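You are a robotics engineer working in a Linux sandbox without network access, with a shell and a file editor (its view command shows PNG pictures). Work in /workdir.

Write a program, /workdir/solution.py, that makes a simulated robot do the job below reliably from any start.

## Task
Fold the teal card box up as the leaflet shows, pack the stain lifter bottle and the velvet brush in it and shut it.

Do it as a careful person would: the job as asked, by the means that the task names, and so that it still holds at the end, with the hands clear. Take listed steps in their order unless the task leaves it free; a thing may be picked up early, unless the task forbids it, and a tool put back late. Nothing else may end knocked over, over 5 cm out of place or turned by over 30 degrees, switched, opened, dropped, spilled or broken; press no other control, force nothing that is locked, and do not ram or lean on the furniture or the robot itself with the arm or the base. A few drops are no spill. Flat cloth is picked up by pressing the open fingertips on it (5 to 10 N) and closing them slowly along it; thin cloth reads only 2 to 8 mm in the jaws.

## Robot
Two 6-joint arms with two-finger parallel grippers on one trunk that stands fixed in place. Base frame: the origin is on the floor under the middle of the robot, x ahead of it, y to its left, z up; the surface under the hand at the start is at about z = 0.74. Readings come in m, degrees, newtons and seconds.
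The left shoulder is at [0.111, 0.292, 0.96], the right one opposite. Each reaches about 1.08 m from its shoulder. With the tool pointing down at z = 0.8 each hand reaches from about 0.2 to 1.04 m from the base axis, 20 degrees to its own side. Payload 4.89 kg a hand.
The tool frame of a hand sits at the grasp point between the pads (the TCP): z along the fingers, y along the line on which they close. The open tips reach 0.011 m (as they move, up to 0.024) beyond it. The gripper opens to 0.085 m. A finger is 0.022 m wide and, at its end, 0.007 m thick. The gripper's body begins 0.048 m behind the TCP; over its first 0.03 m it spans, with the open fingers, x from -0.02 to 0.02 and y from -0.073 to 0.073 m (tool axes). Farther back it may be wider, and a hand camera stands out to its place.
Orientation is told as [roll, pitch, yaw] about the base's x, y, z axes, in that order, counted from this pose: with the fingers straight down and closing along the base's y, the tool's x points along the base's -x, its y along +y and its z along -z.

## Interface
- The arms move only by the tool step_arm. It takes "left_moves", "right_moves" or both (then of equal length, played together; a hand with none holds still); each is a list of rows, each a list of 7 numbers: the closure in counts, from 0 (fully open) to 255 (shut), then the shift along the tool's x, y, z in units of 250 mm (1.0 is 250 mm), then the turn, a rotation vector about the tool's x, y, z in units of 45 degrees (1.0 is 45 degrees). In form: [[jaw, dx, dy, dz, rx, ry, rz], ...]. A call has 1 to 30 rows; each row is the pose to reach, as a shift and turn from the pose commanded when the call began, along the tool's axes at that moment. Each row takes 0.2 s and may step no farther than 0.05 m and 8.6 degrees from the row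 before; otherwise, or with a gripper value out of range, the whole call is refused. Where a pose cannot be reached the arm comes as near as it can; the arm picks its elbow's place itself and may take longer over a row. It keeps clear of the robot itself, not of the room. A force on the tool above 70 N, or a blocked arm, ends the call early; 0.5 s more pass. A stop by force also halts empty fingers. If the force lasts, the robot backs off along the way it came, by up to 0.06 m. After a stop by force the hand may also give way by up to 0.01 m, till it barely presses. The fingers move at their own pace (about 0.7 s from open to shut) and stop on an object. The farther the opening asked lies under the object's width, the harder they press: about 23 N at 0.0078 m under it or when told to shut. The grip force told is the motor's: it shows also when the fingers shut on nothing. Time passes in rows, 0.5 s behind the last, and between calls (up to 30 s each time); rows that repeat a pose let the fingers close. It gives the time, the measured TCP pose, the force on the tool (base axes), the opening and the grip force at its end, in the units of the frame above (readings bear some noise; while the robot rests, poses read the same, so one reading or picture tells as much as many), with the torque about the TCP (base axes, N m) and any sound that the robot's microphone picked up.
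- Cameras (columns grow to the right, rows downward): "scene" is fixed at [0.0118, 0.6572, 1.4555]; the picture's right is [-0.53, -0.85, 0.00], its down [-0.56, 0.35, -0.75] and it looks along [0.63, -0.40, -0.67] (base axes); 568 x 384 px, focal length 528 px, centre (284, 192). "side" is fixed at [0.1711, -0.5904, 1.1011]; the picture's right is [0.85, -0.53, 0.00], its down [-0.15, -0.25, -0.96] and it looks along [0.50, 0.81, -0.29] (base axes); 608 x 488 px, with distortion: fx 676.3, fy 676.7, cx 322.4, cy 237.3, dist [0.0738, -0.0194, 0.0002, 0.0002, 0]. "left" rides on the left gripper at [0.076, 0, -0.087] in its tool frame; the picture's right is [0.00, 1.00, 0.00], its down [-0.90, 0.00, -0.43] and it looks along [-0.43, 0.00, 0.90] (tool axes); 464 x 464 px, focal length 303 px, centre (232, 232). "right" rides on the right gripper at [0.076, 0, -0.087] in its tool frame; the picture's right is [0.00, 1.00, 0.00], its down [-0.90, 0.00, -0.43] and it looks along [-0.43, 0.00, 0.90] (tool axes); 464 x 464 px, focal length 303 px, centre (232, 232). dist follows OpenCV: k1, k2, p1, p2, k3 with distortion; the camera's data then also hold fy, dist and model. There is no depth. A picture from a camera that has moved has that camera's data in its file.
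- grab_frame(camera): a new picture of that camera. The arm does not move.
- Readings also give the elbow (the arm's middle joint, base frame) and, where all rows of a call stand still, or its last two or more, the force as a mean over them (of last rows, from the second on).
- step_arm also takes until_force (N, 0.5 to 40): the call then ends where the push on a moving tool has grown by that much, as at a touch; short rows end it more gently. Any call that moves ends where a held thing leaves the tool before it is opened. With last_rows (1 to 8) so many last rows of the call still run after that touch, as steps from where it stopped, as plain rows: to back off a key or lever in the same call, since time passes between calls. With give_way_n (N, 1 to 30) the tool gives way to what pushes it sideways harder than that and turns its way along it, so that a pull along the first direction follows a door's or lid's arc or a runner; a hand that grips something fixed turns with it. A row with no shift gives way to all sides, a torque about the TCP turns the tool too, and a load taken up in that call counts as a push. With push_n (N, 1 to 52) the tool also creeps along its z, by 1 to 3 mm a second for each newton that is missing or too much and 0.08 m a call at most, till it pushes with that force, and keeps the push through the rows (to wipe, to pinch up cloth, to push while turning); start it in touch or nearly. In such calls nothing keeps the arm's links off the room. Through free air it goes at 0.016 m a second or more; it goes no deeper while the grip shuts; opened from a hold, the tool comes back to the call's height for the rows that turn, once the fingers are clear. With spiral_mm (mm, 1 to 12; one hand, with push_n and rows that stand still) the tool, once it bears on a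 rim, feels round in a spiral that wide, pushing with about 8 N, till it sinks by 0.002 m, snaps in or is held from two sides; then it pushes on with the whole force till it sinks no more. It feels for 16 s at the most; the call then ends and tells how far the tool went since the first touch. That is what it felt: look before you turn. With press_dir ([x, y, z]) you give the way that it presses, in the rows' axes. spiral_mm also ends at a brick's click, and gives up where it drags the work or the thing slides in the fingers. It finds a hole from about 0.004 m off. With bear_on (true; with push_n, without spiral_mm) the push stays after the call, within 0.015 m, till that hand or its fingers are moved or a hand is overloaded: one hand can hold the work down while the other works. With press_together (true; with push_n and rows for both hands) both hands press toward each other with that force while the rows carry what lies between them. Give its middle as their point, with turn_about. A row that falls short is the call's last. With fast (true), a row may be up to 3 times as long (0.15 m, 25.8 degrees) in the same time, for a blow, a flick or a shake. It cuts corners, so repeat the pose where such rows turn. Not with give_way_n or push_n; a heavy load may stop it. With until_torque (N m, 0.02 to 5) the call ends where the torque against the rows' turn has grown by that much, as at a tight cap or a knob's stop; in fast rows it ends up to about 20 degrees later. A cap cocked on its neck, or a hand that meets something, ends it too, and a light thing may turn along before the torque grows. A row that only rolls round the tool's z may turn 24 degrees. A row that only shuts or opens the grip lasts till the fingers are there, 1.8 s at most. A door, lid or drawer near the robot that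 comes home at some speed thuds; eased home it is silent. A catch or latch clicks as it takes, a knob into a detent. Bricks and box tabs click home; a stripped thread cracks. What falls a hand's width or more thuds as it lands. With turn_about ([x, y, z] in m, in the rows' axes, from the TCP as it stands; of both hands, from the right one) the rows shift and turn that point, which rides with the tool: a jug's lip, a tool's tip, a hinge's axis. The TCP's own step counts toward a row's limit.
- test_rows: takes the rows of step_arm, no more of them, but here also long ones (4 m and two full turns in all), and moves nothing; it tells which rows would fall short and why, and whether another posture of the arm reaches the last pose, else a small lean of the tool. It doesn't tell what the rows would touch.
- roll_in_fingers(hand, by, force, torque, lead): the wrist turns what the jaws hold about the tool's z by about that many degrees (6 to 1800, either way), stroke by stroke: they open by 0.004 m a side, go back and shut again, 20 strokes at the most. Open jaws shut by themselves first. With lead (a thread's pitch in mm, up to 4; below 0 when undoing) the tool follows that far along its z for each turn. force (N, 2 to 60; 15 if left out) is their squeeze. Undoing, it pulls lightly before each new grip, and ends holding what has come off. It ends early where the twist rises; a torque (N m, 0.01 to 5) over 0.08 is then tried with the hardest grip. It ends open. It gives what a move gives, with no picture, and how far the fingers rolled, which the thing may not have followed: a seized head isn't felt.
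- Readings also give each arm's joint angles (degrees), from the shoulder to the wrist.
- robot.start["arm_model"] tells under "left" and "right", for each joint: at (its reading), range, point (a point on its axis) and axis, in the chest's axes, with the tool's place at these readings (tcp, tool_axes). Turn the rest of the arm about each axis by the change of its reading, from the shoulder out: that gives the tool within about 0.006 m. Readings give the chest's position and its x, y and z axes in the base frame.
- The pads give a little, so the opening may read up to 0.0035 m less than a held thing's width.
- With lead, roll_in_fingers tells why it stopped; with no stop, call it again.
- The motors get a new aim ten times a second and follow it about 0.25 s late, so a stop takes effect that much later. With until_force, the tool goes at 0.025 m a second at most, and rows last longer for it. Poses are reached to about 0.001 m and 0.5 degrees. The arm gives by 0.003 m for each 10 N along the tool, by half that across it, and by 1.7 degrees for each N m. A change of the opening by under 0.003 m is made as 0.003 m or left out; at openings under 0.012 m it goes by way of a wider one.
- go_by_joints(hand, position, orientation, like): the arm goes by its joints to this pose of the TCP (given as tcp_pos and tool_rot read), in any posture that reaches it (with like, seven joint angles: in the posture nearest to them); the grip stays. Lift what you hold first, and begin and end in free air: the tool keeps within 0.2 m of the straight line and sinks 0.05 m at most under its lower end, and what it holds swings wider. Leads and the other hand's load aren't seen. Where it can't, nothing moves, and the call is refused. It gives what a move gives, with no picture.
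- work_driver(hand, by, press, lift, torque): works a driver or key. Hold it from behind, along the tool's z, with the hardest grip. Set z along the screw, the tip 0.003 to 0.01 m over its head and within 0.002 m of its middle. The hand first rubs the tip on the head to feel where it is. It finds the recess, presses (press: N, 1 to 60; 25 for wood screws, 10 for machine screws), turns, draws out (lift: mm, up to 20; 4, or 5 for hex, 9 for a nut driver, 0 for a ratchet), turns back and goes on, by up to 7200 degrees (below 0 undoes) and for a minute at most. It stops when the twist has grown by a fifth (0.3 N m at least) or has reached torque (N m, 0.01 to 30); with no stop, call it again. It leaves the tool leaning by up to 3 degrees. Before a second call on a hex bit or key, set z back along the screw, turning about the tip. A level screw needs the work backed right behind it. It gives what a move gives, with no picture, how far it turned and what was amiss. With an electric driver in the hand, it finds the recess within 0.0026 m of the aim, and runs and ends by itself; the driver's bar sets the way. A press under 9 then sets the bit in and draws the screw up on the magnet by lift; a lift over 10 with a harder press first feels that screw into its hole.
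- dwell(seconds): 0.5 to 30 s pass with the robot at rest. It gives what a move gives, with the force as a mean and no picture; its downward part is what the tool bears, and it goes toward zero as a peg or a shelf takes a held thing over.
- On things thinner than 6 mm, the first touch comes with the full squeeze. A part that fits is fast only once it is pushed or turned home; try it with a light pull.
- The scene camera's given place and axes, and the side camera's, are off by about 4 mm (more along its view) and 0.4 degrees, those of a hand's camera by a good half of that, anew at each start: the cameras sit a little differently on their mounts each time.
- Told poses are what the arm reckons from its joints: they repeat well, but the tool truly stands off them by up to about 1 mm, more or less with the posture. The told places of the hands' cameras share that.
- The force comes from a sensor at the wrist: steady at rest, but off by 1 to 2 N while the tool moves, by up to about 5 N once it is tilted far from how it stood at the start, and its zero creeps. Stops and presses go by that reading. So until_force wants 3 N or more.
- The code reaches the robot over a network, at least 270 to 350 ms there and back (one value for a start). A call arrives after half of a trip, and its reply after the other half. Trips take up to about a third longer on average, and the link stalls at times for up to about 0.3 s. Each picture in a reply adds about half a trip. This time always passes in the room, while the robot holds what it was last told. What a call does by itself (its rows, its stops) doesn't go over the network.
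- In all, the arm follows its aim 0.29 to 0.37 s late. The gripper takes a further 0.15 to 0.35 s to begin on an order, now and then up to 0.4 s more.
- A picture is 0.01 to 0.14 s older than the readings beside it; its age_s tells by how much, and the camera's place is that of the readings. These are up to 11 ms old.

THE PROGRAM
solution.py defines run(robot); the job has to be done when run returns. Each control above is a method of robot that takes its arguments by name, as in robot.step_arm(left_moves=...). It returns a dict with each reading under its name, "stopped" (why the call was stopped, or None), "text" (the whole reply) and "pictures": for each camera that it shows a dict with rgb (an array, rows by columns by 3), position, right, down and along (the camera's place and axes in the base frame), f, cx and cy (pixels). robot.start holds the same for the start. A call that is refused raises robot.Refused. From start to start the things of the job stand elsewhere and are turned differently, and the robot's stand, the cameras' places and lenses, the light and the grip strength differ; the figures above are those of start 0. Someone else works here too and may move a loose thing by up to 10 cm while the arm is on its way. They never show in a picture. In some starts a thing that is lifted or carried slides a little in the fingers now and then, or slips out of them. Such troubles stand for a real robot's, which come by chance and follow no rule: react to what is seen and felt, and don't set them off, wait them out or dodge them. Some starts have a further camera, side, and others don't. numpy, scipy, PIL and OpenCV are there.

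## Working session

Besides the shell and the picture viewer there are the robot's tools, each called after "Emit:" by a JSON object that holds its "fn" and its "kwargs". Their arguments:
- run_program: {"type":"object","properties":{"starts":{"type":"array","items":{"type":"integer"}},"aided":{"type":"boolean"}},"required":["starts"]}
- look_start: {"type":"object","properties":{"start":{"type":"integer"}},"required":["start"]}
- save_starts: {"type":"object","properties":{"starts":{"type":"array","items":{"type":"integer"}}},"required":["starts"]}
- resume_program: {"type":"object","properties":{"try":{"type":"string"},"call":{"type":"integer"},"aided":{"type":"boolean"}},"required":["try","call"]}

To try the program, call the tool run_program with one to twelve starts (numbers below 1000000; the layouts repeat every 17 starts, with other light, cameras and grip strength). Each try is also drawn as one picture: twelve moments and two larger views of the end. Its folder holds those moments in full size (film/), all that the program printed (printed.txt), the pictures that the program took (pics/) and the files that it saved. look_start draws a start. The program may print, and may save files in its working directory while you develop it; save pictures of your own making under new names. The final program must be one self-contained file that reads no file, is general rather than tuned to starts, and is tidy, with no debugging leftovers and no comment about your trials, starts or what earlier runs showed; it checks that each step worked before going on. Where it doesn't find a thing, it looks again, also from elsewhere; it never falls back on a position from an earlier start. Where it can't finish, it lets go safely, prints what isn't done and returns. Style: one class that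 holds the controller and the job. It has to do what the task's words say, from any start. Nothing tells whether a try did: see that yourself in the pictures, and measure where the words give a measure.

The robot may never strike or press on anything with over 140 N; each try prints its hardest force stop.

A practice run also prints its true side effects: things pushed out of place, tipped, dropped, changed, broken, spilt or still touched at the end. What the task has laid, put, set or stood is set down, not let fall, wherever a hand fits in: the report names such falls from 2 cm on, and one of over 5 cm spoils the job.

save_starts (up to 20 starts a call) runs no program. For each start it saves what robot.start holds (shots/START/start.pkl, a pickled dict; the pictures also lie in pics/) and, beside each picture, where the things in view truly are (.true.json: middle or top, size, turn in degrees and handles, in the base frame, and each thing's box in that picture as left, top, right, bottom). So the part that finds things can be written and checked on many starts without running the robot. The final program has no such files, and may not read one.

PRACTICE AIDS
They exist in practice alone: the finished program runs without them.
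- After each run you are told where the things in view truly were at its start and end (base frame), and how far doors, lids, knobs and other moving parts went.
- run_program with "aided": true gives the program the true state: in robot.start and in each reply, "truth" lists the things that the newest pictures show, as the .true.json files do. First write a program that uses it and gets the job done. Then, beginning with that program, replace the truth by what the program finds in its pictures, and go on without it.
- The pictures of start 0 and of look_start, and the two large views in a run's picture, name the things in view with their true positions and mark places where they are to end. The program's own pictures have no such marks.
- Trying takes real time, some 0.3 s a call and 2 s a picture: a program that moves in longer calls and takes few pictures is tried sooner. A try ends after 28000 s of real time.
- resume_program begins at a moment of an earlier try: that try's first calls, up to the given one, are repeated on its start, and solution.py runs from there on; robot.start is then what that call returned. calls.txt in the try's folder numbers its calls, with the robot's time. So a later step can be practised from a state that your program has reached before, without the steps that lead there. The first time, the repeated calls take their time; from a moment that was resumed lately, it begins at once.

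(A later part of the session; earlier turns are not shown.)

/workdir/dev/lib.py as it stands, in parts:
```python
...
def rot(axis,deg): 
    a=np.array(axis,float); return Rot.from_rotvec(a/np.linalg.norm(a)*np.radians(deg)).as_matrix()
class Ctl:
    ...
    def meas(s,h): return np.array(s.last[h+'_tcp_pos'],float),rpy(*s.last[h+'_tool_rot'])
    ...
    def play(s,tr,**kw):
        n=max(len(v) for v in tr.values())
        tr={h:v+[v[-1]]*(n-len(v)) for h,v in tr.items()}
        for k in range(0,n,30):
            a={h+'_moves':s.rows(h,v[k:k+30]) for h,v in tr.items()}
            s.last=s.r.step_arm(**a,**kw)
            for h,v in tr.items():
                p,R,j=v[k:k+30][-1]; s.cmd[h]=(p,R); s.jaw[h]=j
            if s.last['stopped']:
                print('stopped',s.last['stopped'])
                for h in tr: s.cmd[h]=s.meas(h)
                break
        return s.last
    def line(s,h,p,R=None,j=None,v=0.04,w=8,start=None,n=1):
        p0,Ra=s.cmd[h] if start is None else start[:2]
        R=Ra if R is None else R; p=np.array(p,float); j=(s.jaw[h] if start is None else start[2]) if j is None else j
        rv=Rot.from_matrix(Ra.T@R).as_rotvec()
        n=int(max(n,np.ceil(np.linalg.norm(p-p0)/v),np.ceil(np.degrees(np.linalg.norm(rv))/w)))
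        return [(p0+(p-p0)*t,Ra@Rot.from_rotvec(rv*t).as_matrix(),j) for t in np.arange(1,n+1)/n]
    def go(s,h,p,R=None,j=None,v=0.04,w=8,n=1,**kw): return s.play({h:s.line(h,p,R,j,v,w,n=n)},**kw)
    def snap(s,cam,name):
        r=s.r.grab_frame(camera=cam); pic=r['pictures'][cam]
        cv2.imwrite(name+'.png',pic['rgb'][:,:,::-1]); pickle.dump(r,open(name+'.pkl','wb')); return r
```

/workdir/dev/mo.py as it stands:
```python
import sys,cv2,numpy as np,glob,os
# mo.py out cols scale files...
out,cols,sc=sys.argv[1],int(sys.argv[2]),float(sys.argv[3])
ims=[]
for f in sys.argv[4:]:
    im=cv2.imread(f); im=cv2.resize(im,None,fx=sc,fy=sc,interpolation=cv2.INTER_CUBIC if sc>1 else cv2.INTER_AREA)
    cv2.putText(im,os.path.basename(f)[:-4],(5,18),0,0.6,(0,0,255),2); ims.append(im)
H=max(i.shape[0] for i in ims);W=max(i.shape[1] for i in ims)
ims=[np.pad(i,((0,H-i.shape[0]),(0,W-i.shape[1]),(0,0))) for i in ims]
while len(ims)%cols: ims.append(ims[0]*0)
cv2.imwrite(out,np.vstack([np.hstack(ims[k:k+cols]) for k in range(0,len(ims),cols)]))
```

View /workdir/dev/b.png

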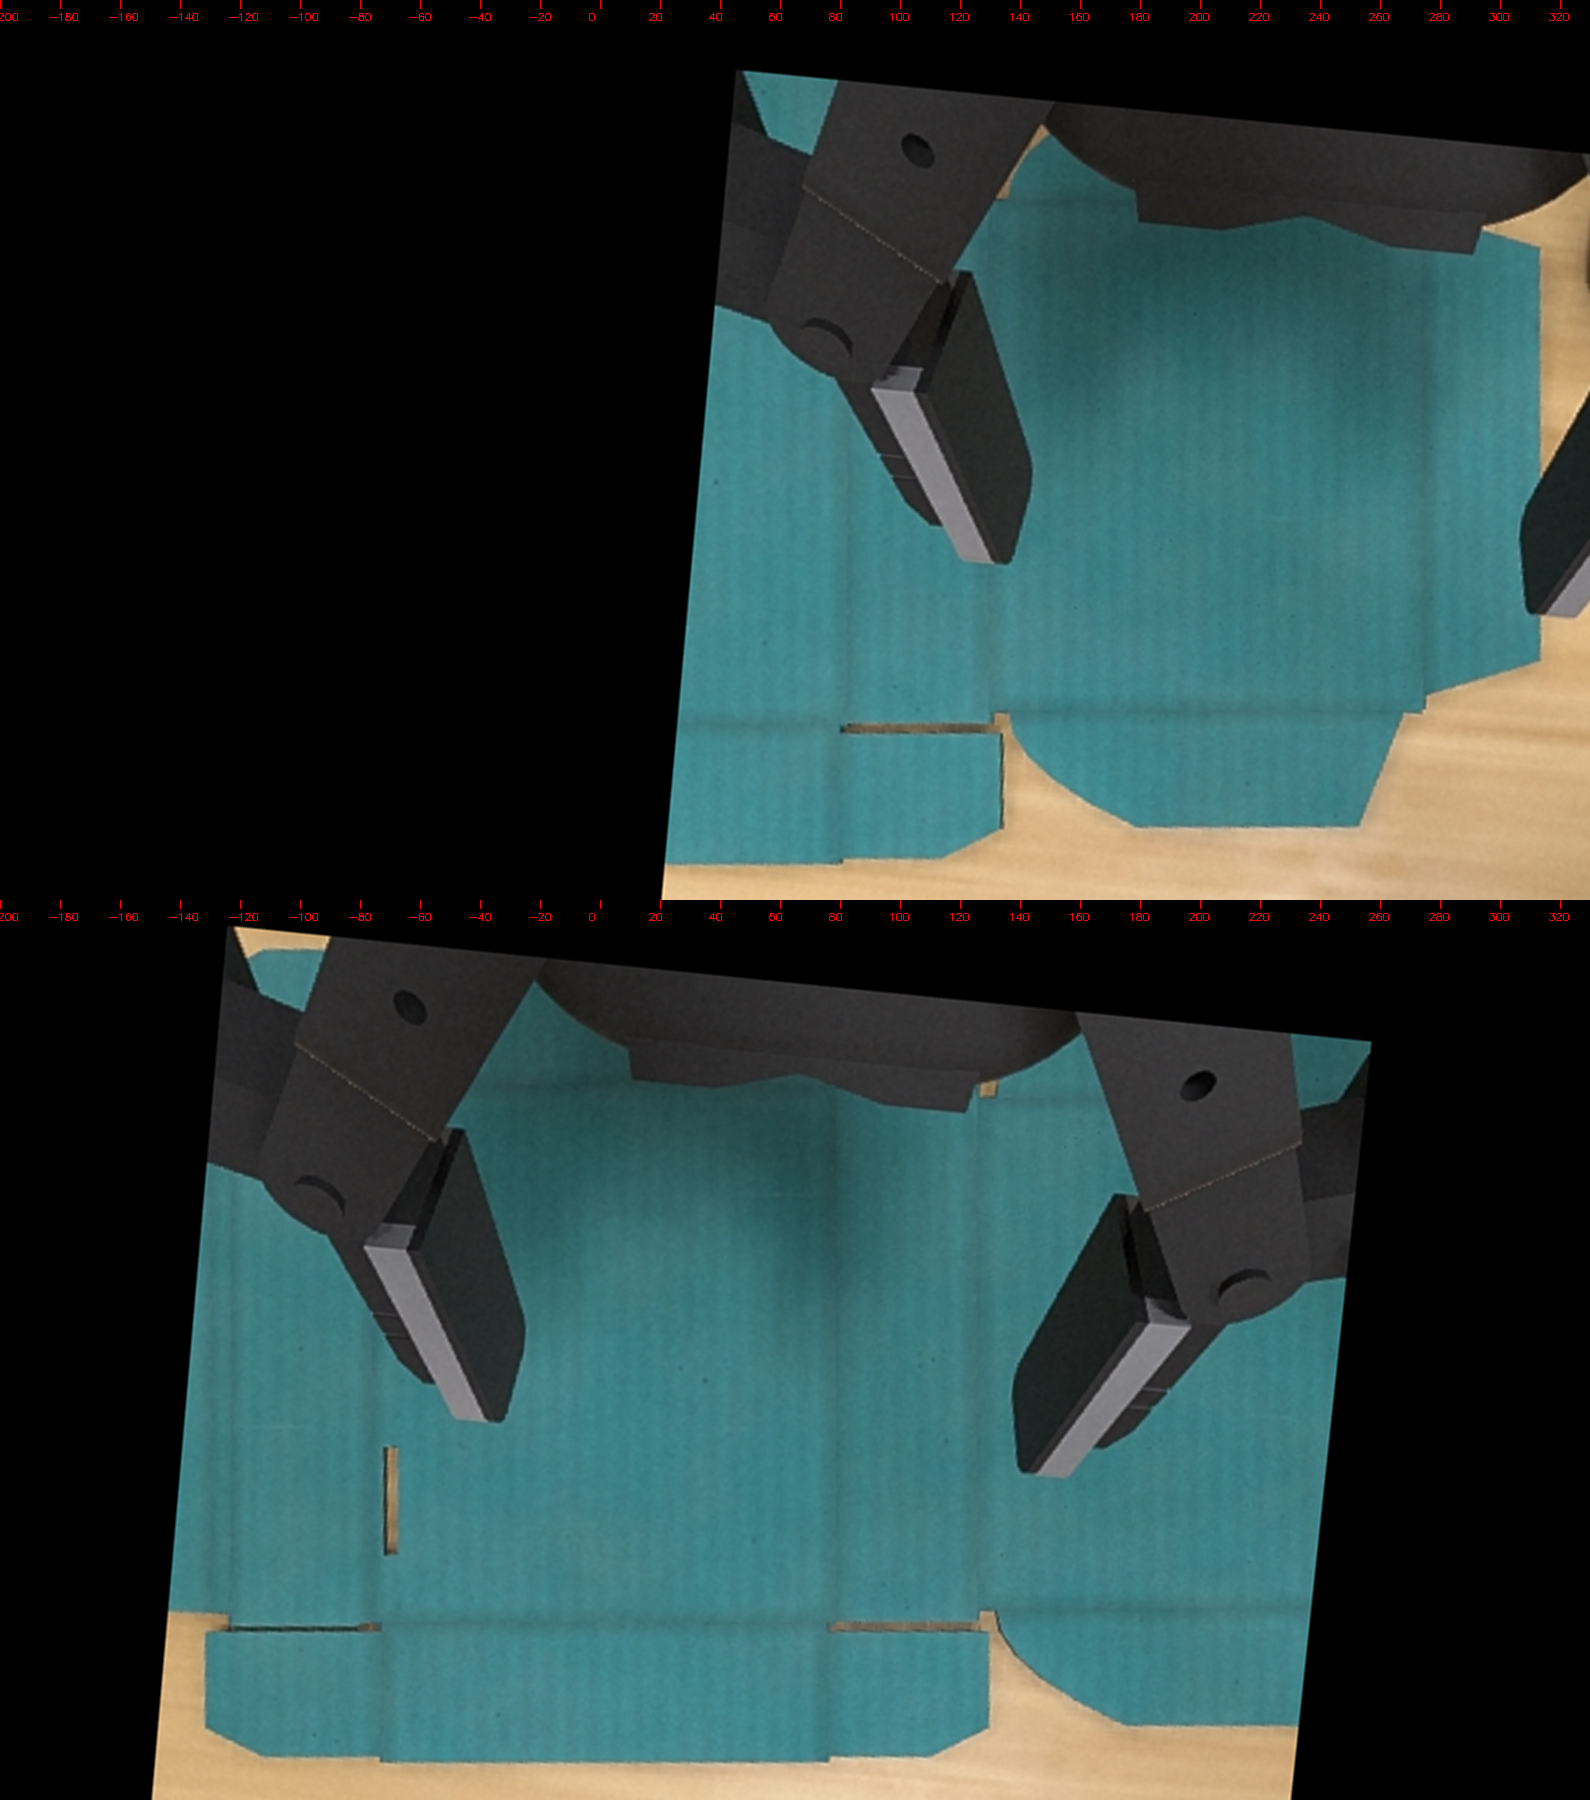

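```bash
cd /workdir; cat >> dev/lib.py <<'E'
PIV={'back wall':(0,79.1),'front wall':(0,-79.1),'inner wall':(0,-133.9),'wall top':(0,-127.2),'lid':(0,127),'lid flap':(0,275.1),'left side':(-91.4,0),'right side':(91.4,0),
'left lid wing':(-87,201.1),'right lid wing':(87,201.1),'left back ear':(-116,75.7),'right back ear':(116,75.7),'left front ear':(-116,-75.7),'right front ear':(116,-75.7)}
def tdict(r): return {t['name'].replace('teal card box ',''):t for t in r['truth']}
def true_pose(r):
    T=tdict(r); A=[];B=[]
    for n,t in T.items():
        if n in PIV and (abs(t['pivot'][2]-0.741)<0.0015): A.append(np.array(PIV[n])/1000);B.append(t['pivot'][:2])
    if 'teal card box' in T: A.append((0,0));B.append(T['teal card box']['centre'][:2])
    A=np.array(A);B=np.array(B);a=A-A.mean(0);b=B-B.mean(0)
    th=np.arctan2((a[:,0]*b[:,1]-a[:,1]*b[:,0]).sum(),(a*b).sum())
    R=rot([0,0,1],np.degrees(th))
    return np.r_[B.mean(0)-R[:2,:2]@A.mean(0),0.74],R
def tipz(g): return (11+np.sqrt(57.5**2-(g/2-5.6)**2)-44)
def tool(z,x):
    z=np.array(z,float);z/=np.linalg.norm(z);x=np.array(x,float);x=x-z*(x@z);x/=np.linalg.norm(x)
    return np.stack([x,np.cross(z,x),z],1)
def sd(a): return np.sin(np.radians(a))
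def cd(a): return np.cos(np.radians(a))
class Box(Ctl):
    def __init__(s,robot,pose=None):
        super().__init__(robot); s.c,s.R=true_pose(robot.start) if pose is None else pose
        print('box',s.c,np.degrees(np.arctan2(s.R[1,0],s.R[0,0])))
    def W(s,pt,Rb,off=(0,0,24.2),j=None):
        R=s.R@Rb
        return s.c+s.R@np.array(pt,float)/1000-R@np.array(off,float)/1000,R
    def to(s,h,pt,Rb,off=(0,0,24.2),j=None,**kw):
        p,R=s.W(pt,Rb,off); return s.go(h,p,R,j,**kw)
    def path(s,h,pts,Rb,off=(0,0,24.2),j=None,**kw):
        j=s.jaw[h] if j is None else j
        return s.play({h:[s.W(p,Rb,off)+(j,) for p in pts]},**kw)
    def where(s,h,off=(0,0,24.2)):
        p,R=s.meas(h); return s.R.T@(p+R@np.array(off)/1000-s.c)*1000
    def show(s,tag,h,off=(0,0,24.2)):
        T=tdict(s.last); b=T.get('teal card box',{})
        print(tag,'t',s.last['time_s'],'at',s.where(h,off).round(1),'F',(s.R.T@s.last[h+'_force']).round(1),{n:t['now'] for n,t in T.items() if abs(t.get('now',0))>0.5},b.get('centre'),b.get('yaw'),b.get('tilt'))
        for l in s.last['text'].split('\n'):
            if 'sound' in l or 'heard' in l or 'reach' in l: print('   >>',l)
E
cat > dev/e3.py <<'E'
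def run(robot):
    c=Box(robot)
    RH=tool([0,-sd(30),-cd(30)],[-1,0,0]); RF=tool([0,0,-1],[-1,0,0])
    oh=(0,7,24.2)
    c.play({'left':c.line('left',*c.W([0,40,40],RH,oh),255),'right':c.line('right',*c.W([-160,-30,40],RF),255)})
    c.to('left',[0,40,8],RH,oh); c.show('pre','left',oh)
    c.to('left',[0,40,-5],RH,oh,until_force=5); c.show('touch','left',oh); print(c.last['text'])
    r=robot.step_arm(left_moves=[[255,0,0,0,0,0,0]]*5,push_n=25,press_dir=list(c.cmd['left'][1].T@[0,0,-1]),bear_on=True); c.last=r; c.show('press','left',oh); print(r['text'])
    of=(-11,0,24.2)
    c.to('right',[-146,-30,5],RF,of); c.to('right',[-146,-30,-4],RF,of,until_force=4); c.show('table','right',of)
    z0=c.where('right',of)[2]+1.5
    c.to('right',[-146,-30,z0],RF,of); c.show('up','right',of)
    c.snap('side','s0')
    for x in (-141,-140,-139,-138):
        c.to('right',[x,-30,z0],RF,of); c.show('in','right',of)
    for th in (3,6,10,15,20,30,40,50):
        c.to('right',[-91.4-46.6*cd(th),-30,z0+46.6*sd(th)],RF,of); c.show(f'arc {th}','right',of)
    c.snap('side','s1')
    def arc(th,r=36): return [-91.4-r*cd(th)-1.5*sd(th),-30,1.5+r*sd(th)-1.5*cd(th)]
    for top in (60,90,110,130,150):
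        c.path('right',[arc(t) for t in np.linspace(50,top,12)],RF,of); c.show(f'fold {top}','right',of)
        c.snap('side',f'f{top}')
        c.path('right',[arc(t) for t in np.linspace(top,25,12)],RF,of); c.show(f'back','right',of)
        c.last=robot.dwell(seconds=3); c.show('3s','right',of)
    c.last=robot.dwell(seconds=20); c.show('20s','right',of)
E
cat dev/lib.py dev/e3.py > solution.py
```

```text
(no output)
```

Emit:
{"fn": "run_program", "kwargs": {"starts": [0], "aided": true}}

```text
start 0: the program ran to its end; ended at 106 s after 42 calls; force stops 0; side effects: care box is still touched; picture: runs/005_start0/film.png
truly, at the start (base frame, m): teal card box middle [0.65, 0.086, 0.741], turned 17.0 degrees; stain lifter bottle middle [0.695, 0.559, 0.75], turned 1.0 degrees; teal card box inside top [0.65, 0.088, 0.743], turned 17.0 degrees; velvet brush middle [0.54, -0.133, 0.751], turned -81.0 degrees; teal card box lid flap middle [0.564, 0.368, 0.741], turned to 0.0 degrees (shut 90.0, open 0.0); teal card box left front ear middle [0.571, -0.048, 0.741], turned to -0.0 degrees (shut 90.0, open 0.0); teal card box right lid wing middle [0.691, 0.312, 0.741], turned to 0.0 degrees (shut 90.0, open 0.0); teal card box lid middle [0.591, 0.278, 0.741], turned to 0.0 degrees (shut 90.0, open 0.0); scrap tray middle [0.535, 0.715, 0.755], turned -90.0 degrees; teal card box inner wall middle [0.696, -0.065, 0.741], turned to 0.0 degrees (shut 90.0, open 0.0); teal card box wall top middle [0.689, -0.039, 0.741], turned to -0.0 degrees (shut 90.0, open 0.0); teal card box left side middle [0.54, 0.052, 0.741], turned to 0.0 degrees (shut 90.0, open 0.0); teal card box front wall middle [0.681, -0.013, 0.741], turned to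 -0.0 degrees (shut 90.0, open 0.0); screw button middle [0.655, 0.857, 0.935], turned -90.0 degrees; teal card box left lid wing middle [0.49, 0.25, 0.741], turned to 0.0 degrees (shut 90.0, open 0.0); teal card box right back ear middle [0.731, 0.218, 0.741], turned to 0.0 degrees (shut 90.0, open 0.0)
truly, at the end (base frame, m): teal card box middle [0.651, 0.086, 0.741], turned 17.0 degrees; stain lifter bottle middle [0.695, 0.559, 0.75], turned 1.0 degrees; teal card box inside top [0.651, 0.087, 0.743], turned 17.0 degrees; velvet brush middle [0.54, -0.133, 0.751], turned -81.0 degrees; teal card box left side middle [0.541, 0.052, 0.742], turned to 1.4 degrees (shut 90.0, open 0.0); teal card box back wall middle [0.621, 0.184, 0.741], turned to 0.1 degrees (shut 90.0, open 0.0); teal card box left front ear middle [0.572, -0.048, 0.742], turned to -0.0 degrees (shut 90.0, open 0.0); teal card box right side middle [0.762, 0.12, 0.742], turned to 0.1 degrees (shut 90.0, open 0.0); teal card box left back ear middle [0.511, 0.15, 0.742], turned to 0.1 degrees (shut 90.0, open 0.0); teal card box right back ear middle [0.732, 0.218, 0.742], turned to 0.1 degrees (shut 90.0, open 0.0); teal card box front wall middle [0.682, -0.013, 0.741], turned to -0.0 degrees (shut 90.0, open 0.0); teal card box lid middle [0.593, 0.278, 0.742], turned to -0.1 degrees (shut 90.0, open 0.0); teal card box wall top middle [0.69, -0.039, 0.742], turned to -0.0 degrees (shut 90.0, open 0.0); teal card box left lid wing middle [0.491, 0.25, 0.742], turned to 0.0 degrees (shut 90.0, open 0.0); teal card box right lid wing middle [0.693, 0.312, 0.742], turned to -0.0 degrees (shut 90.0, open 0.0); teal card box inner wall middle [0.698, -0.065, 0.742], turned to -0.0 degrees (shut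 90.0, open 0.0)
truly, parts that move: teal card box lid flap turns from 90 (shut) to 0 (open) degrees: 0 at the start, 0 to 0 on the way, 0 at the end; teal card box left front ear turns from 90 (shut) to 0 (open) degrees: -0 at the start, -0 to -0 on the way, -0 at the end; teal card box right lid wing turns from 90 (shut) to 0 (open) degrees: 0 at the start, 0 to 0 on the way, -0 at the end; teal card box lid turns from 90 (shut) to 0 (open) degrees: 0 at the start, -0.1 to 0 on the way, -0.1 at the end; teal card box inner wall turns from 90 (shut) to 0 (open) degrees: 0 at the start, 0 to 0 on the way, -0 at the end; teal card box wall top turns from 90 (shut) to 0 (open) degrees: -0 at the start, -0 to -0 on the way, -0 at the end; teal card box left side turns from 90 (shut) to 0 (open) degrees: 0 at the start, 0 to 1.8 on the way, 1.4 at the end; teal card box front wall turns from 90 (shut) to 0 (open) degrees: -0 at the start, -0 to -0 on the way, -0 at the end
 0.741] 17.0 0
arc 3 t 19.4 at [-138.9  -29.6    2.8] F [-2.8  0.5  0.6] {'left side': 1.8} [0.651, 0.086, 0.741] 17.0 0
arc 6 t 20.6 at [-137.8  -29.8    5.6] F [0.3 0.3 0.2] {'left side': 1.5} [0.651, 0.086, 0.741] 17.0 0
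arc 10 t 21.9 at [-137.1  -29.7    8.4] F [ 0.9  0.5 -0.6] {'left side': 1.5} [0.651, 0.086, 0.741] 17.0 0
arc 15 t 23.1 at [-136.   -29.8   13.4] F [-0.1  0.  -0.4] {'left side': 1.5} [0.651, 0.086, 0.741] 17.0 0
arc 20 t 24.4 at [-135.3  -29.8   16.7] F [-0.2 -0.  -0.4] {'left side': 1.5} [0.651, 0.086, 0.741] 17.0 0
arc 30 t 25.6 at [-131.   -30.    24.3] F [-0.2  0.5 -0.5] {'left side': 1.5} [0.651, 0.086, 0.741] 17.0 0
arc 40 t 26.9 at [-126.9  -30.2   31. ] F [ 0.6 -0.1 -0.4] {'left side': 1.5} [0.651, 0.086, 0.741] 17.0 0
arc 50 t 28.2 at [-121.4  -29.9   36.9] F [0.6 0.3 0.2] {'left side': 1.5} [0.651, 0.086, 0.741] 17.0 0
fold 60 t 32.2 at [-111.   -29.8   31.4] F [-0.2  1.1  0.4] {'left side': 1.4} [0.651, 0.086, 0.741] 17.0 0
back t 36.2 at [-124.8  -29.7   15.1] F [0.1 0.5 0.4] {'left side': 1.4} [0.651, 0.086, 0.741] 17.0 0
3s t 40.0 at [-124.8  -29.6   15.1] F [0.2 0.6 0.3] {'left side': 1.4} [0.651, 0.086, 0.741] 17.0 0
fold 90 t 43.4 at [-92.6 -29.9  37. ] F [-0.4  0.3  0.1] {'left side': 1.4} [0.651, 0.086, 0.741] 17.0 0
back t 47.4 at [-124.1  -29.3   15.4] F [0.7 0.9 0.6] {'left side': 1.4} [0.651, 0.086, 0.741] 17.0 0
3s t 51.2 at [-124.1  -29.4   15.3] F [0.6 0.9 0.5] {'left side': 1.4} [0.651, 0.086, 0.741] 17.0 0
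fold 110 t 54.7 at [-80.6 -30.1  35.5] F [-0.1  0.   0.5] {'left side': 1.4} [0.651, 0.086, 0.741] 17.0 0
back t 58.6 at [-124.2  -29.7   15.5] F [1.3 0.3 0.2] {'left side': 1.4} [0.651, 0.086, 0.741] 17.0 0
3s t 62.5 at [-124.4  -29.6   15.2] F [1.6 0.1 0.2] {'left side': 1.4} [0.651, 0.086, 0.741] 17.0 0
fold 130 t 66.0 at [-69.5 -29.6  29.6] F [0.1 0.4 0.3] {'left side': 1.4} [0.651, 0.086, 0.741] 17.0 0
back t 70.0 at [-124.4  -29.6   15.2] F [1.1 0.3 0.4] {'left side': 1.4} [0.651, 0.086, 0.741] 17.0 0
3s t 73.9 at [-124.4  -29.6   15.2] F [1.1 0.4 0.4] {'left side': 1.4} [0.651, 0.086, 0.741] 17.0 0
fold 150 t 77.3 at [-61.  -29.8  20.4] F [0.2 1.  1. ] {'left side': 1.4} [0.651, 0.086, 0.741] 17.0 0
back t 81.2 at [-124.1  -29.8   15.1] F [0.6 1.  0.8] {'left side': 1.4} [0.651, 0.086, 0.741] 17.0 0
3s t 85.1 at [-124.   -29.9   14.9] F [0.6 1.  0.7] {'left side': 1.4} [0.651, 0.086, 0.741] 17.0 0
20s t 105.9 at [-124.   -29.9   15.1] F [0.4 0.9 1. ] {'left side': 1.4} [0.651, 0.086, 0.741] 17.0 0
```

```bash
cd /workdir; d=$(ls -d runs/* | tail -1); cat $d/printed.txt; python3 dev/mo.py dev/a.png 3 1 $d/s?.png $d/f[0-9]*.png
```

```text
box [0.65   0.0858 0.74  ] 16.974615981688252
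pre t 4.6 at [ 0.3 40.1  8.5] F [ 0.5  0.2 -0.6] {} [0.65, 0.086, 0.741] 17.0 0
stopped stopped in row 1 (left hand): the force on the tool changed by as much as was asked; the commanded pose now lies on the row's line, as far along as the tool got
touch t 6.3 at [ 0.1 40.1  0.9] F [ 0.3 -0.4  1.7] {} [0.651, 0.086, 0.741] 17.0 0
time_s: 6.3
left_tcp_pos: [0.6367, 0.1301, 0.7653]
left_tool_rot: [-30.2, 0.2, 16.9]
left_force: [0.4, -0.3, 1.7]
left_torque: [-0.07, -0.03, -0.04]
left_finger_gap: 0.0
left_gripper_force: 18.5
left_joint angles: [4.1, 37.9, 0.0, 112.4, 162.0, 61.9, 24.0]
left_elbow: [0.3201, 0.3942, 1.295]
right_tcp_pos: [0.5056, 0.0103, 0.8044]
right_tool_rot: [0.1, 0.3, 16.9]
right_force: [0.1, 0.4, 0.4]
right_torque: [-0.05, 0.01, 0.01]
right_finger_gap: 0.0
right_gripper_force: 16.6
right_joint angles: [31.4, 32.0, 0.0, 102.3, 134.0, 89.8, 14.5]
right_elbow: [0.2478, -0.2969, 1.321]
left joints allow a turn about the tool's z of: [200.0, -150.0]
chest position: [0.0001, -0.0, 0.96]
chest axes: [[1.0, 0.0, 0.0], [0.0, 1.0, 0.0], [0.0, 0.0, 1.0]]
stopped in row 1 (left hand): the force on the tool changed by as much as was asked; the commanded pose now lies on the row's line, as far along as the tool got
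press t 8.3 at [ 0.3 40.  -0.6] F [-4.6  2.  25.1] {} [0.651, 0.086, 0.741] 17.0 0
time_s: 8.3
left_tcp_pos: [0.6367, 0.1303, 0.7638]
left_tool_rot: [-30.9, -0.1, 16.8]
left_force: [-5.0, 0.6, 25.1]
left_mean force: [-3.83, 0.49, 18.72]
left_still pressing with: 25
left_torque: [-0.28, 0.1, -0.07]
left_finger_gap: 0.0
left_gripper_force: 18.8
left_joint angles: [3.9, 38.3, 0.0, 112.7, 163.1, 61.3, 23.8]
left_elbow: [0.3229, 0.395, 1.2931]
right_tcp_pos: [0.5052, 0.0102, 0.8047]
right_tool_rot: [0.1, 0.2, 16.9]
right_force: [0.0, 0.6, 0.2]
right_mean force: [0.08, 0.48, 0.41]
right_torque: [-0.08, 0.0, 0.02]
right_finger_gap: 0.0
right_gripper_force: 17.0
right_joint angles: [31.4, 32.0, 0.0, 102.3, 134.0, 89.8, 14.5]
right_elbow: [0.2478, -0.2969, 1.321]
left joints allow a turn about the tool's z of: [200.0, -150.0]
chest position: [-0.0006, 0.0, 0.9599]
chest axes: [[1.0, 0.0, 0.0007], [0.0, 1.0, 0.0001], [-0.0007, -0.0001, 1.0]]
stopped stopped in row 1 (right hand): the force on the tool changed by as much as was asked; the commanded pose now lies on the row's line, as far along as the tool got
table t 11.2 at [-147.   -30.3   -0.3] F [0.3 0.2 0.7] {} [0.651, 0.086, 0.741] 17.0 0
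up t 12.5 at [-145.8  -29.9    1.3] F [0.7 0.2 0.4] {} [0.651, 0.086, 0.741] 17.0 0
in t 14.3 at [-140.3  -29.5    0.5] F [0.4 0.9 0.1] {} [0.651, 0.086, 0.741] 17.0 0
in t 15.6 at [-139.8  -29.4    1.4] F [0.7 0.4 0.3] {} [0.651, 0.086, 0.741] 17.0 0
in t 16.8 at [-139.1  -29.7    0.7] F [-0.6  0.1  0.9] {} [0.651, 0.086, 0.741] 17.0 0
in t 18.1 at [-139.   -29.6    0.8] F [-2.5 -0.1  0.5] {} [0.651, 0.086, 0.741] 17.0 0
arc 3 t 19.4 at [-138.9  -29.6    2.8] F [-2.8  0.5  0.6] {'left side': 1.8} [0.651, 0.086, 0.741] 17.0 0
arc 6 t 20.6 at [-137.8  -29.8    5.6] F [0.3 0.3 0.2] {'left side': 1.5} [0.651, 0.086, 0.741] 17.0 0
arc 10 t 21.9 at [-137.1  -29.7    8.4] F [ 0.9  0.5 -0.6] {'left side': 1.5} [0.651, 0.086, 0.741] 17.0 0
arc 15 t 23.1 at [-136.   -29.8   13.4] F [-0.1  0.  -0.4] {'left side': 1.5} [0.651, 0.086, 0.741] 17.0 0
arc 20 t 24.4 at [-135.3  -29.8   16.7] F [-0.2 -0.  -0.4] {'left side': 1.5} [0.651, 0.086, 0.741] 17.0 0
arc 30 t 25.6 at [-131.   -30.    24.3] F [-0.2  0.5 -0.5] {'left side': 1.5} [0.651, 0.086, 0.741] 17.0 0
arc 40 t 26.9 at [-126.9  -30.2   31. ] F [ 0.6 -0.1 -0.4] {'left side': 1.5} [0.651, 0.086, 0.741] 17.0 0
arc 50 t 28.2 at [-121.4  -29.9   36.9] F [0.6 0.3 0.2] {'left side': 1.5} [0.651, 0.086, 0.741] 17.0 0
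fold 60 t 32.2 at [-111.   -29.8   31.4] F [-0.2  1.1  0.4] {'left side': 1.4} [0.651, 0.086, 0.741] 17.0 0
back t 36.2 at [-124.8  -29.7   15.1] F [0.1 0.5 0.4] {'left side': 1.4} [0.651, 0.086, 0.741] 17.0 0
3s t 40.0 at [-124.8  -29.6   15.1] F [0.2 0.6 0.3] {'left side': 1.4} [0.651, 0.086, 0.741] 17.0 0
fold 90 t 43.4 at [-92.6 -29.9  37. ] F [-0.4  0.3  0.1] {'left side': 1.4} [0.651, 0.086, 0.741] 17.0 0
back t 47.4 at [-124.1  -29.3   15.4] F [0.7 0.9 0.6] {'left side': 1.4} [0.651, 0.086, 0.741] 17.0 0
3s t 51.2 at [-124.1  -29.4   15.3] F [0.6 0.9 0.5] {'left side': 1.4} [0.651, 0.086, 0.741] 17.0 0
fold 110 t 54.7 at [-80.6 -30.1  35.5] F [-0.1  0.   0.5] {'left side': 1.4} [0.651, 0.086, 0.741] 17.0 0
back t 58.6 at [-124.2  -29.7   15.5] F [1.3 0.3 0.2] {'left side': 1.4} [0.651, 0.086, 0.741] 17.0 0
3s t 62.5 at [-124.4  -29.6   15.2] F [1.6 0.1 0.2] {'left side': 1.4} [0.651, 0.086, 0.741] 17.0 0
fold 130 t 66.0 at [-69.5 -29.6  29.6] F [0.1 0.4 0.3] {'left side': 1.4} [0.651, 0.086, 0.741] 17.0 0
back t 70.0 at [-124.4  -29.6   15.2] F [1.1 0.3 0.4] {'left side': 1.4} [0.651, 0.086, 0.741] 17.0 0
3s t 73.9 at [-124.4  -29.6   15.2] F [1.1 0.4 0.4] {'left side': 1.4} [0.651, 0.086, 0.741] 17.0 0
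fold 150 t 77.3 at [-61.  -29.8  20.4] F [0.2 1.  1. ] {'left side': 1.4} [0.651, 0.086, 0.741] 17.0 0
back t 81.2 at [-124.1  -29.8   15.1] F [0.6 1.  0.8] {'left side': 1.4} [0.651, 0.086, 0.741] 17.0 0
3s t 85.1 at [-124.   -29.9   14.9] F [0.6 1.  0.7] {'left side': 1.4} [0.651, 0.086, 0.741] 17.0 0
20s t 105.9 at [-124.   -29.9   15.1] F [0.4 0.9 1. ] {'left side': 1.4} [0.651, 0.086, 0.741] 17.0 0
```

View /workdir/dev/a.png

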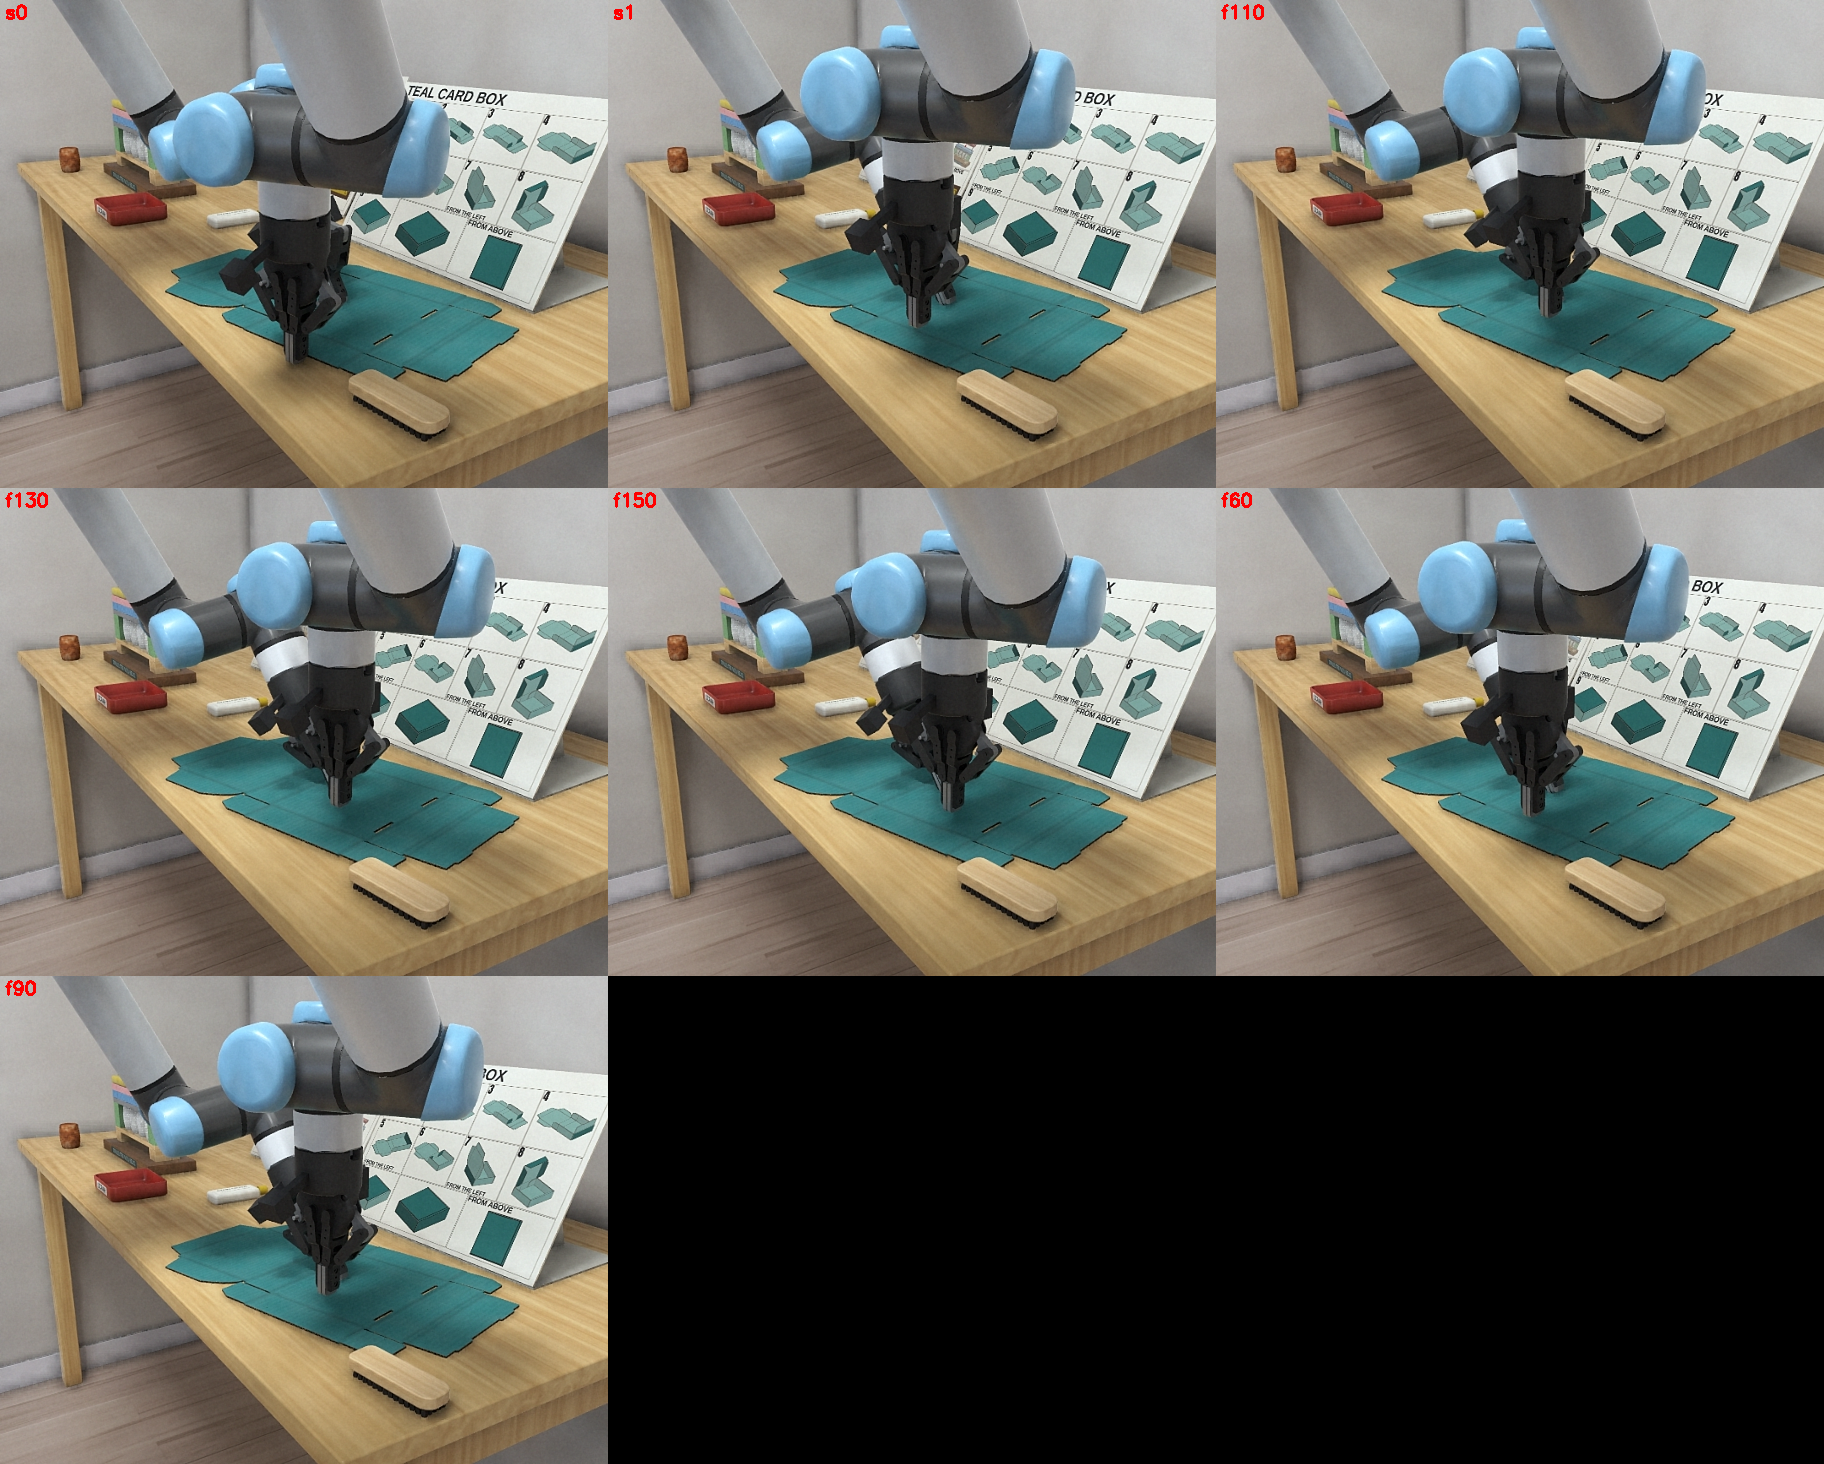

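```bash
cd /workdir; cat >> dev/lib.py <<'E'
import builtins
_log=open('log.txt','w')
def print(*a,**k): builtins.print(*a,**k,file=_log); _log.flush()
E
sed -i "s/print('stopped',s.last\['stopped'\])/print('  stop:',s.last['stopped'][:90])/" dev/lib.py
cat > dev/e3.py <<'E'
def run(robot):
    c=Box(robot); c.jaw={'left':255,'right':255}
    RF=tool([0,0,-1],[-1,0,0]); of=(-11,0,24.2)
    c.to('right',[-146,-30,0.3],RF,of); c.show('up','right',of)
    c.to('right',[-130,-30,0.3],RF,of,until_force=5); c.show('in','right',of)
    x0=c.where('right',of)[0]; r=-x0-91.4-3
    c.to('right',[-91.4-r,-30,0.3],RF,of); c.show('in','right',of)
    for th in (3,6,10,15,20,30,40,50):
        c.to('right',[-91.4-(r-th*0.05)*cd(th),-30,0.3+(r-th*0.1)*sd(th)],RF,of); c.show(f'arc {th}','right',of)
    if tdict(c.last)['left side']['now']<20: return
    def arc(th,r=36): return [-91.4-r*cd(th)-1.5*sd(th),-30,1.5+r*sd(th)-1.5*cd(th)]
    for top in (60,90,110,130,150):
        c.path('right',[arc(t) for t in np.linspace(50,top,12)],RF,of); c.show(f'fold {top}','right',of)
        c.path('right',[arc(t) for t in np.linspace(top,25,12)],RF,of); c.show(f'back','right',of)
        c.last=robot.dwell(seconds=3); c.show('3s','right',of)
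    c.last=robot.dwell(seconds=20); c.show('20s','right',of)
E
cat dev/lib.py dev/e3.py > solution.py; head -12 runs/005_start0/calls.txt; echo 'ls -d /workdir/runs/* | tail -1' > dev/L; chmod +x dev/L
```

```text
1 3.4 s step_arm
2 4.6 s step_arm
3 6.3 s step_arm
4 8.3 s step_arm
5 9.6 s step_arm
6 11.2 s step_arm
7 12.5 s step_arm
8 12.8 s grab_frame
9 14.3 s step_arm
10 15.6 s step_arm
11 16.8 s step_arm
12 18.1 s step_arm
```

Emit:
{"fn": "resume_program", "kwargs": {"try": "005_start0", "call": 8, "aided": true}}

```text
start 0: the program ran to its end; ended at 27 s after 11 calls; force stops 0; side effects: care box is still touched; picture: runs/006_start0/film.png
truly, at the start (base frame, m): teal card box middle [0.65, 0.086, 0.741], turned 17.0 degrees; stain lifter bottle middle [0.695, 0.559, 0.75], turned 1.0 degrees; teal card box inside top [0.65, 0.088, 0.743], turned 17.0 degrees; velvet brush middle [0.54, -0.133, 0.751], turned -81.0 degrees; teal card box lid flap middle [0.564, 0.368, 0.741], turned to 0.0 degrees (shut 90.0, open 0.0); teal card box left front ear middle [0.571, -0.048, 0.741], turned to -0.0 degrees (shut 90.0, open 0.0); teal card box right lid wing middle [0.691, 0.312, 0.741], turned to 0.0 degrees (shut 90.0, open 0.0); teal card box lid middle [0.591, 0.278, 0.741], turned to 0.0 degrees (shut 90.0, open 0.0); scrap tray middle [0.535, 0.715, 0.755], turned -90.0 degrees; teal card box inner wall middle [0.696, -0.065, 0.741], turned to 0.0 degrees (shut 90.0, open 0.0); teal card box wall top middle [0.689, -0.039, 0.741], turned to -0.0 degrees (shut 90.0, open 0.0); teal card box left side middle [0.54, 0.052, 0.741], turned to 0.0 degrees (shut 90.0, open 0.0); teal card box front wall middle [0.681, -0.013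, 0.741], turned to -0.0 degrees (shut 90.0, open 0.0); screw button middle [0.655, 0.857, 0.935], turned -90.0 degrees; teal card box left lid wing middle [0.49, 0.25, 0.741], turned to 0.0 degrees (shut 90.0, open 0.0); teal card box right back ear middle [0.731, 0.218, 0.741], turned to 0.0 degrees (shut 90.0, open 0.0)
truly, at the end (base frame, m): teal card box middle [0.653, 0.087, 0.741], turned 17.0 degrees; stain lifter bottle middle [0.695, 0.559, 0.75], turned 1.0 degrees; teal card box inside top [0.652, 0.088, 0.743], turned 17.0 degrees; velvet brush middle [0.54, -0.133, 0.751], turned -81.0 degrees; teal card box back wall middle [0.622, 0.185, 0.741], turned to 0.2 degrees (shut 90.0, open 0.0); teal card box left side middle [0.543, 0.052, 0.742], turned to 1.0 degrees (shut 90.0, open 0.0); teal card box left front ear middle [0.574, -0.048, 0.742], turned to 0.0 degrees (shut 90.0, open 0.0); teal card box right side middle [0.763, 0.121, 0.742], turned to 0.1 degrees (shut 90.0, open 0.0); teal card box left back ear middle [0.512, 0.15, 0.742], turned to 0.2 degrees (shut 90.0, open 0.0); teal card box right back ear middle [0.732, 0.219, 0.742], turned to 0.1 degrees (shut 90.0, open 0.0); teal card box front wall middle [0.684, -0.012, 0.742], turned to 0.2 degrees (shut 90.0, open 0.0); teal card box lid middle [0.592, 0.279, 0.742], turned to -0.1 degrees (shut 90.0, open 0.0); teal card box wall top middle [0.692, -0.038, 0.742], turned to 0.0 degrees (shut 90.0, open 0.0); teal card box left lid wing middle [0.491, 0.25, 0.742], turned to -0.0 degrees (shut 90.0, open 0.0); teal card box right lid wing middle [0.692, 0.313, 0.742], turned to -0.0 degrees (shut 90.0, open 0.0); teal card box inner wall middle [0.7, -0.064, 0.742], turned to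 0.0 degrees (shut 90.0, open 0.0)
truly, parts that move: teal card box lid flap turns from 90 (shut) to 0 (open) degrees: 0 at the start, 0 to 0 on the way, 0 at the end; teal card box left front ear turns from 90 (shut) to 0 (open) degrees: -0 at the start, -0 to -0 on the way, 0 at the end; teal card box right lid wing turns from 90 (shut) to 0 (open) degrees: 0 at the start, 0 to 0 on the way, -0 at the end; teal card box lid turns from 90 (shut) to 0 (open) degrees: 0 at the start, -0.1 to 0 on the way, -0.1 at the end; teal card box inner wall turns from 90 (shut) to 0 (open) degrees: 0 at the start, 0 to 0 on the way, 0 at the end; teal card box wall top turns from 90 (shut) to 0 (open) degrees: -0 at the start, -0 to -0 on the way, 0 at the end; teal card box left side turns from 90 (shut) to 0 (open) degrees: 0 at the start, 0 to 4.5 on the way, 1 at the end; teal card box front wall turns from 90 (shut) to 0 (open) degrees: -0 at the start, -0 to 0.2 on the way, 0.2 at the end
```

```bash
cd /workdir; cat $(dev/L)/log.txt
```

```text
box [0.6506 0.0857 0.74  ] 17.042838917676043
up t 14.2 at [-145.9  -30.3    0.3] F [ 0.7  1.  -0.2] {} [0.651, 0.086, 0.741] 17.0 0
  stop: stopped in row 1 (right hand): the force on the tool changed by as much as was asked; the 
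in t 15.9 at [-139.4  -30.3   -0.2] F [1.2 0.4 0.2] {} [0.653, 0.087, 0.741] 17.0 0
in t 17.2 at [-137.1  -30.     0.6] F [-1.9  0.5  0.6] {} [0.653, 0.087, 0.741] 17.0 0
arc 3 t 18.5 at [-136.9  -30.     2.2] F [-3.4  0.3  0.1] {'left side': 2.2} [0.653, 0.087, 0.741] 17.0 0
arc 6 t 19.7 at [-136.5  -30.1    4.4] F [-3.2 -0.5 -0.7] {'left side': 4.5} [0.653, 0.087, 0.741] 17.0 0
arc 10 t 21.0 at [-135.3  -30.1    8.1] F [0.9 0.9 0.1] {'left side': 1.0} [0.653, 0.087, 0.741] 17.0 0
arc 15 t 22.3 at [-134.5  -30.1   11.5] F [0.7 0.3 0.3] {'left side': 1.0} [0.653, 0.087, 0.741] 17.0 0
arc 20 t 23.5 at [-133.4  -29.8   15.5] F [-0.5  0.4  0. ] {'left side': 1.0} [0.653, 0.087, 0.741] 17.0 0
arc 30 t 24.8 at [-129.2  -29.9   21.2] F [ 0.3  1.1 -0.6] {'left side': 1.0} [0.653, 0.087, 0.741] 17.0 0
arc 40 t 26.0 at [-124.6  -29.8   27. ] F [0.1 0.4 0.5] {'left side': 1.0} [0.653, 0.087, 0.741] 17.0 0
arc 50 t 27.3 at [-119.1  -30.2   31.4] F [ 0.5  1.  -0.3] {'left side': 1.0} [0.653, 0.087, 0.741] 17.0 0
```

```bash
cd /workdir; cat >> dev/lib.py <<'E'
def _pd(s,h,d): return [float(v) for v in s.cmd[h][1].T@s.R@np.array(d,float)]
Box.pd=_pd
def _mean(s,h,n=8):
    r=s.r.dwell(seconds=1.5); s.last=r; return s.R.T@np.array(r.get(h+'_mean force',r[h+'_force']))
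Box.mean=_mean
E
cat > dev/e3.py <<'E'
def run(robot):
    c=Box(robot); c.jaw={'left':255,'right':255}
    RF=tool([0,0,-1],[-1,0,0]); of=(-11,0,24.2)
    c.to('right',[-141,-30,0.0],RF,of); c.show('up','right',of); print(c.mean('right'),c.mean('left'))
    p,R=c.cmd['right']
    c.play({'right':[(p,R,255)]*5},push_n=8,press_dir=c.pd('right',[1,0,0])); c.show('in','right',of); print(c.last['text'])
    print(c.mean('right'),c.mean('left'))
    prev=0
    for th in (3,6,9,12,15,20,30,40):
        p,R=c.cmd['right']
        d=lambda t:np.array([48*(1-cd(t)),0,48*sd(t)])/1000
        c.play({'right':[(p+c.R@(d(t)-d(prev)),R,255) for t in np.linspace(prev,th,4)[1:]]},push_n=8,press_dir=c.pd('right',[cd(th),0,-sd(th)]))
        prev=th
        c.show(f'arc {th}','right',of); print('      ',c.mean('right'),c.mean('left'))
        if tdict(c.last)['left side']['now']<th/3 and th>5: return
    def arc(th,r=36): return [-91.4-r*cd(th)-1.5*sd(th),-30,1.5+r*sd(th)-1.5*cd(th)]
    c.cmd['right']=c.meas('right')
    c.to('right',[-140,-30,30],RF,of); c.show('off','right',of)
    c.to('right',[-142,-30,5],RF,of); c.show('off','right',of)
    for top in (60,90,110,130,150):
        c.path('right',[arc(t) for t in np.linspace(15,top,12)],RF,of); c.show(f'fold {top}','right',of); print('      ',c.mean('right'))
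        c.path('right',[arc(t) for t in np.linspace(top,15,12)],RF,of); c.show(f'back','right',of)
        print('      ',c.mean('right')); c.show('3s','right',of)
    c.last=robot.dwell(seconds=20); c.show('20s','right',of)
E
cat dev/lib.py dev/e3.py > solution.py
```

```text
(no output)
```

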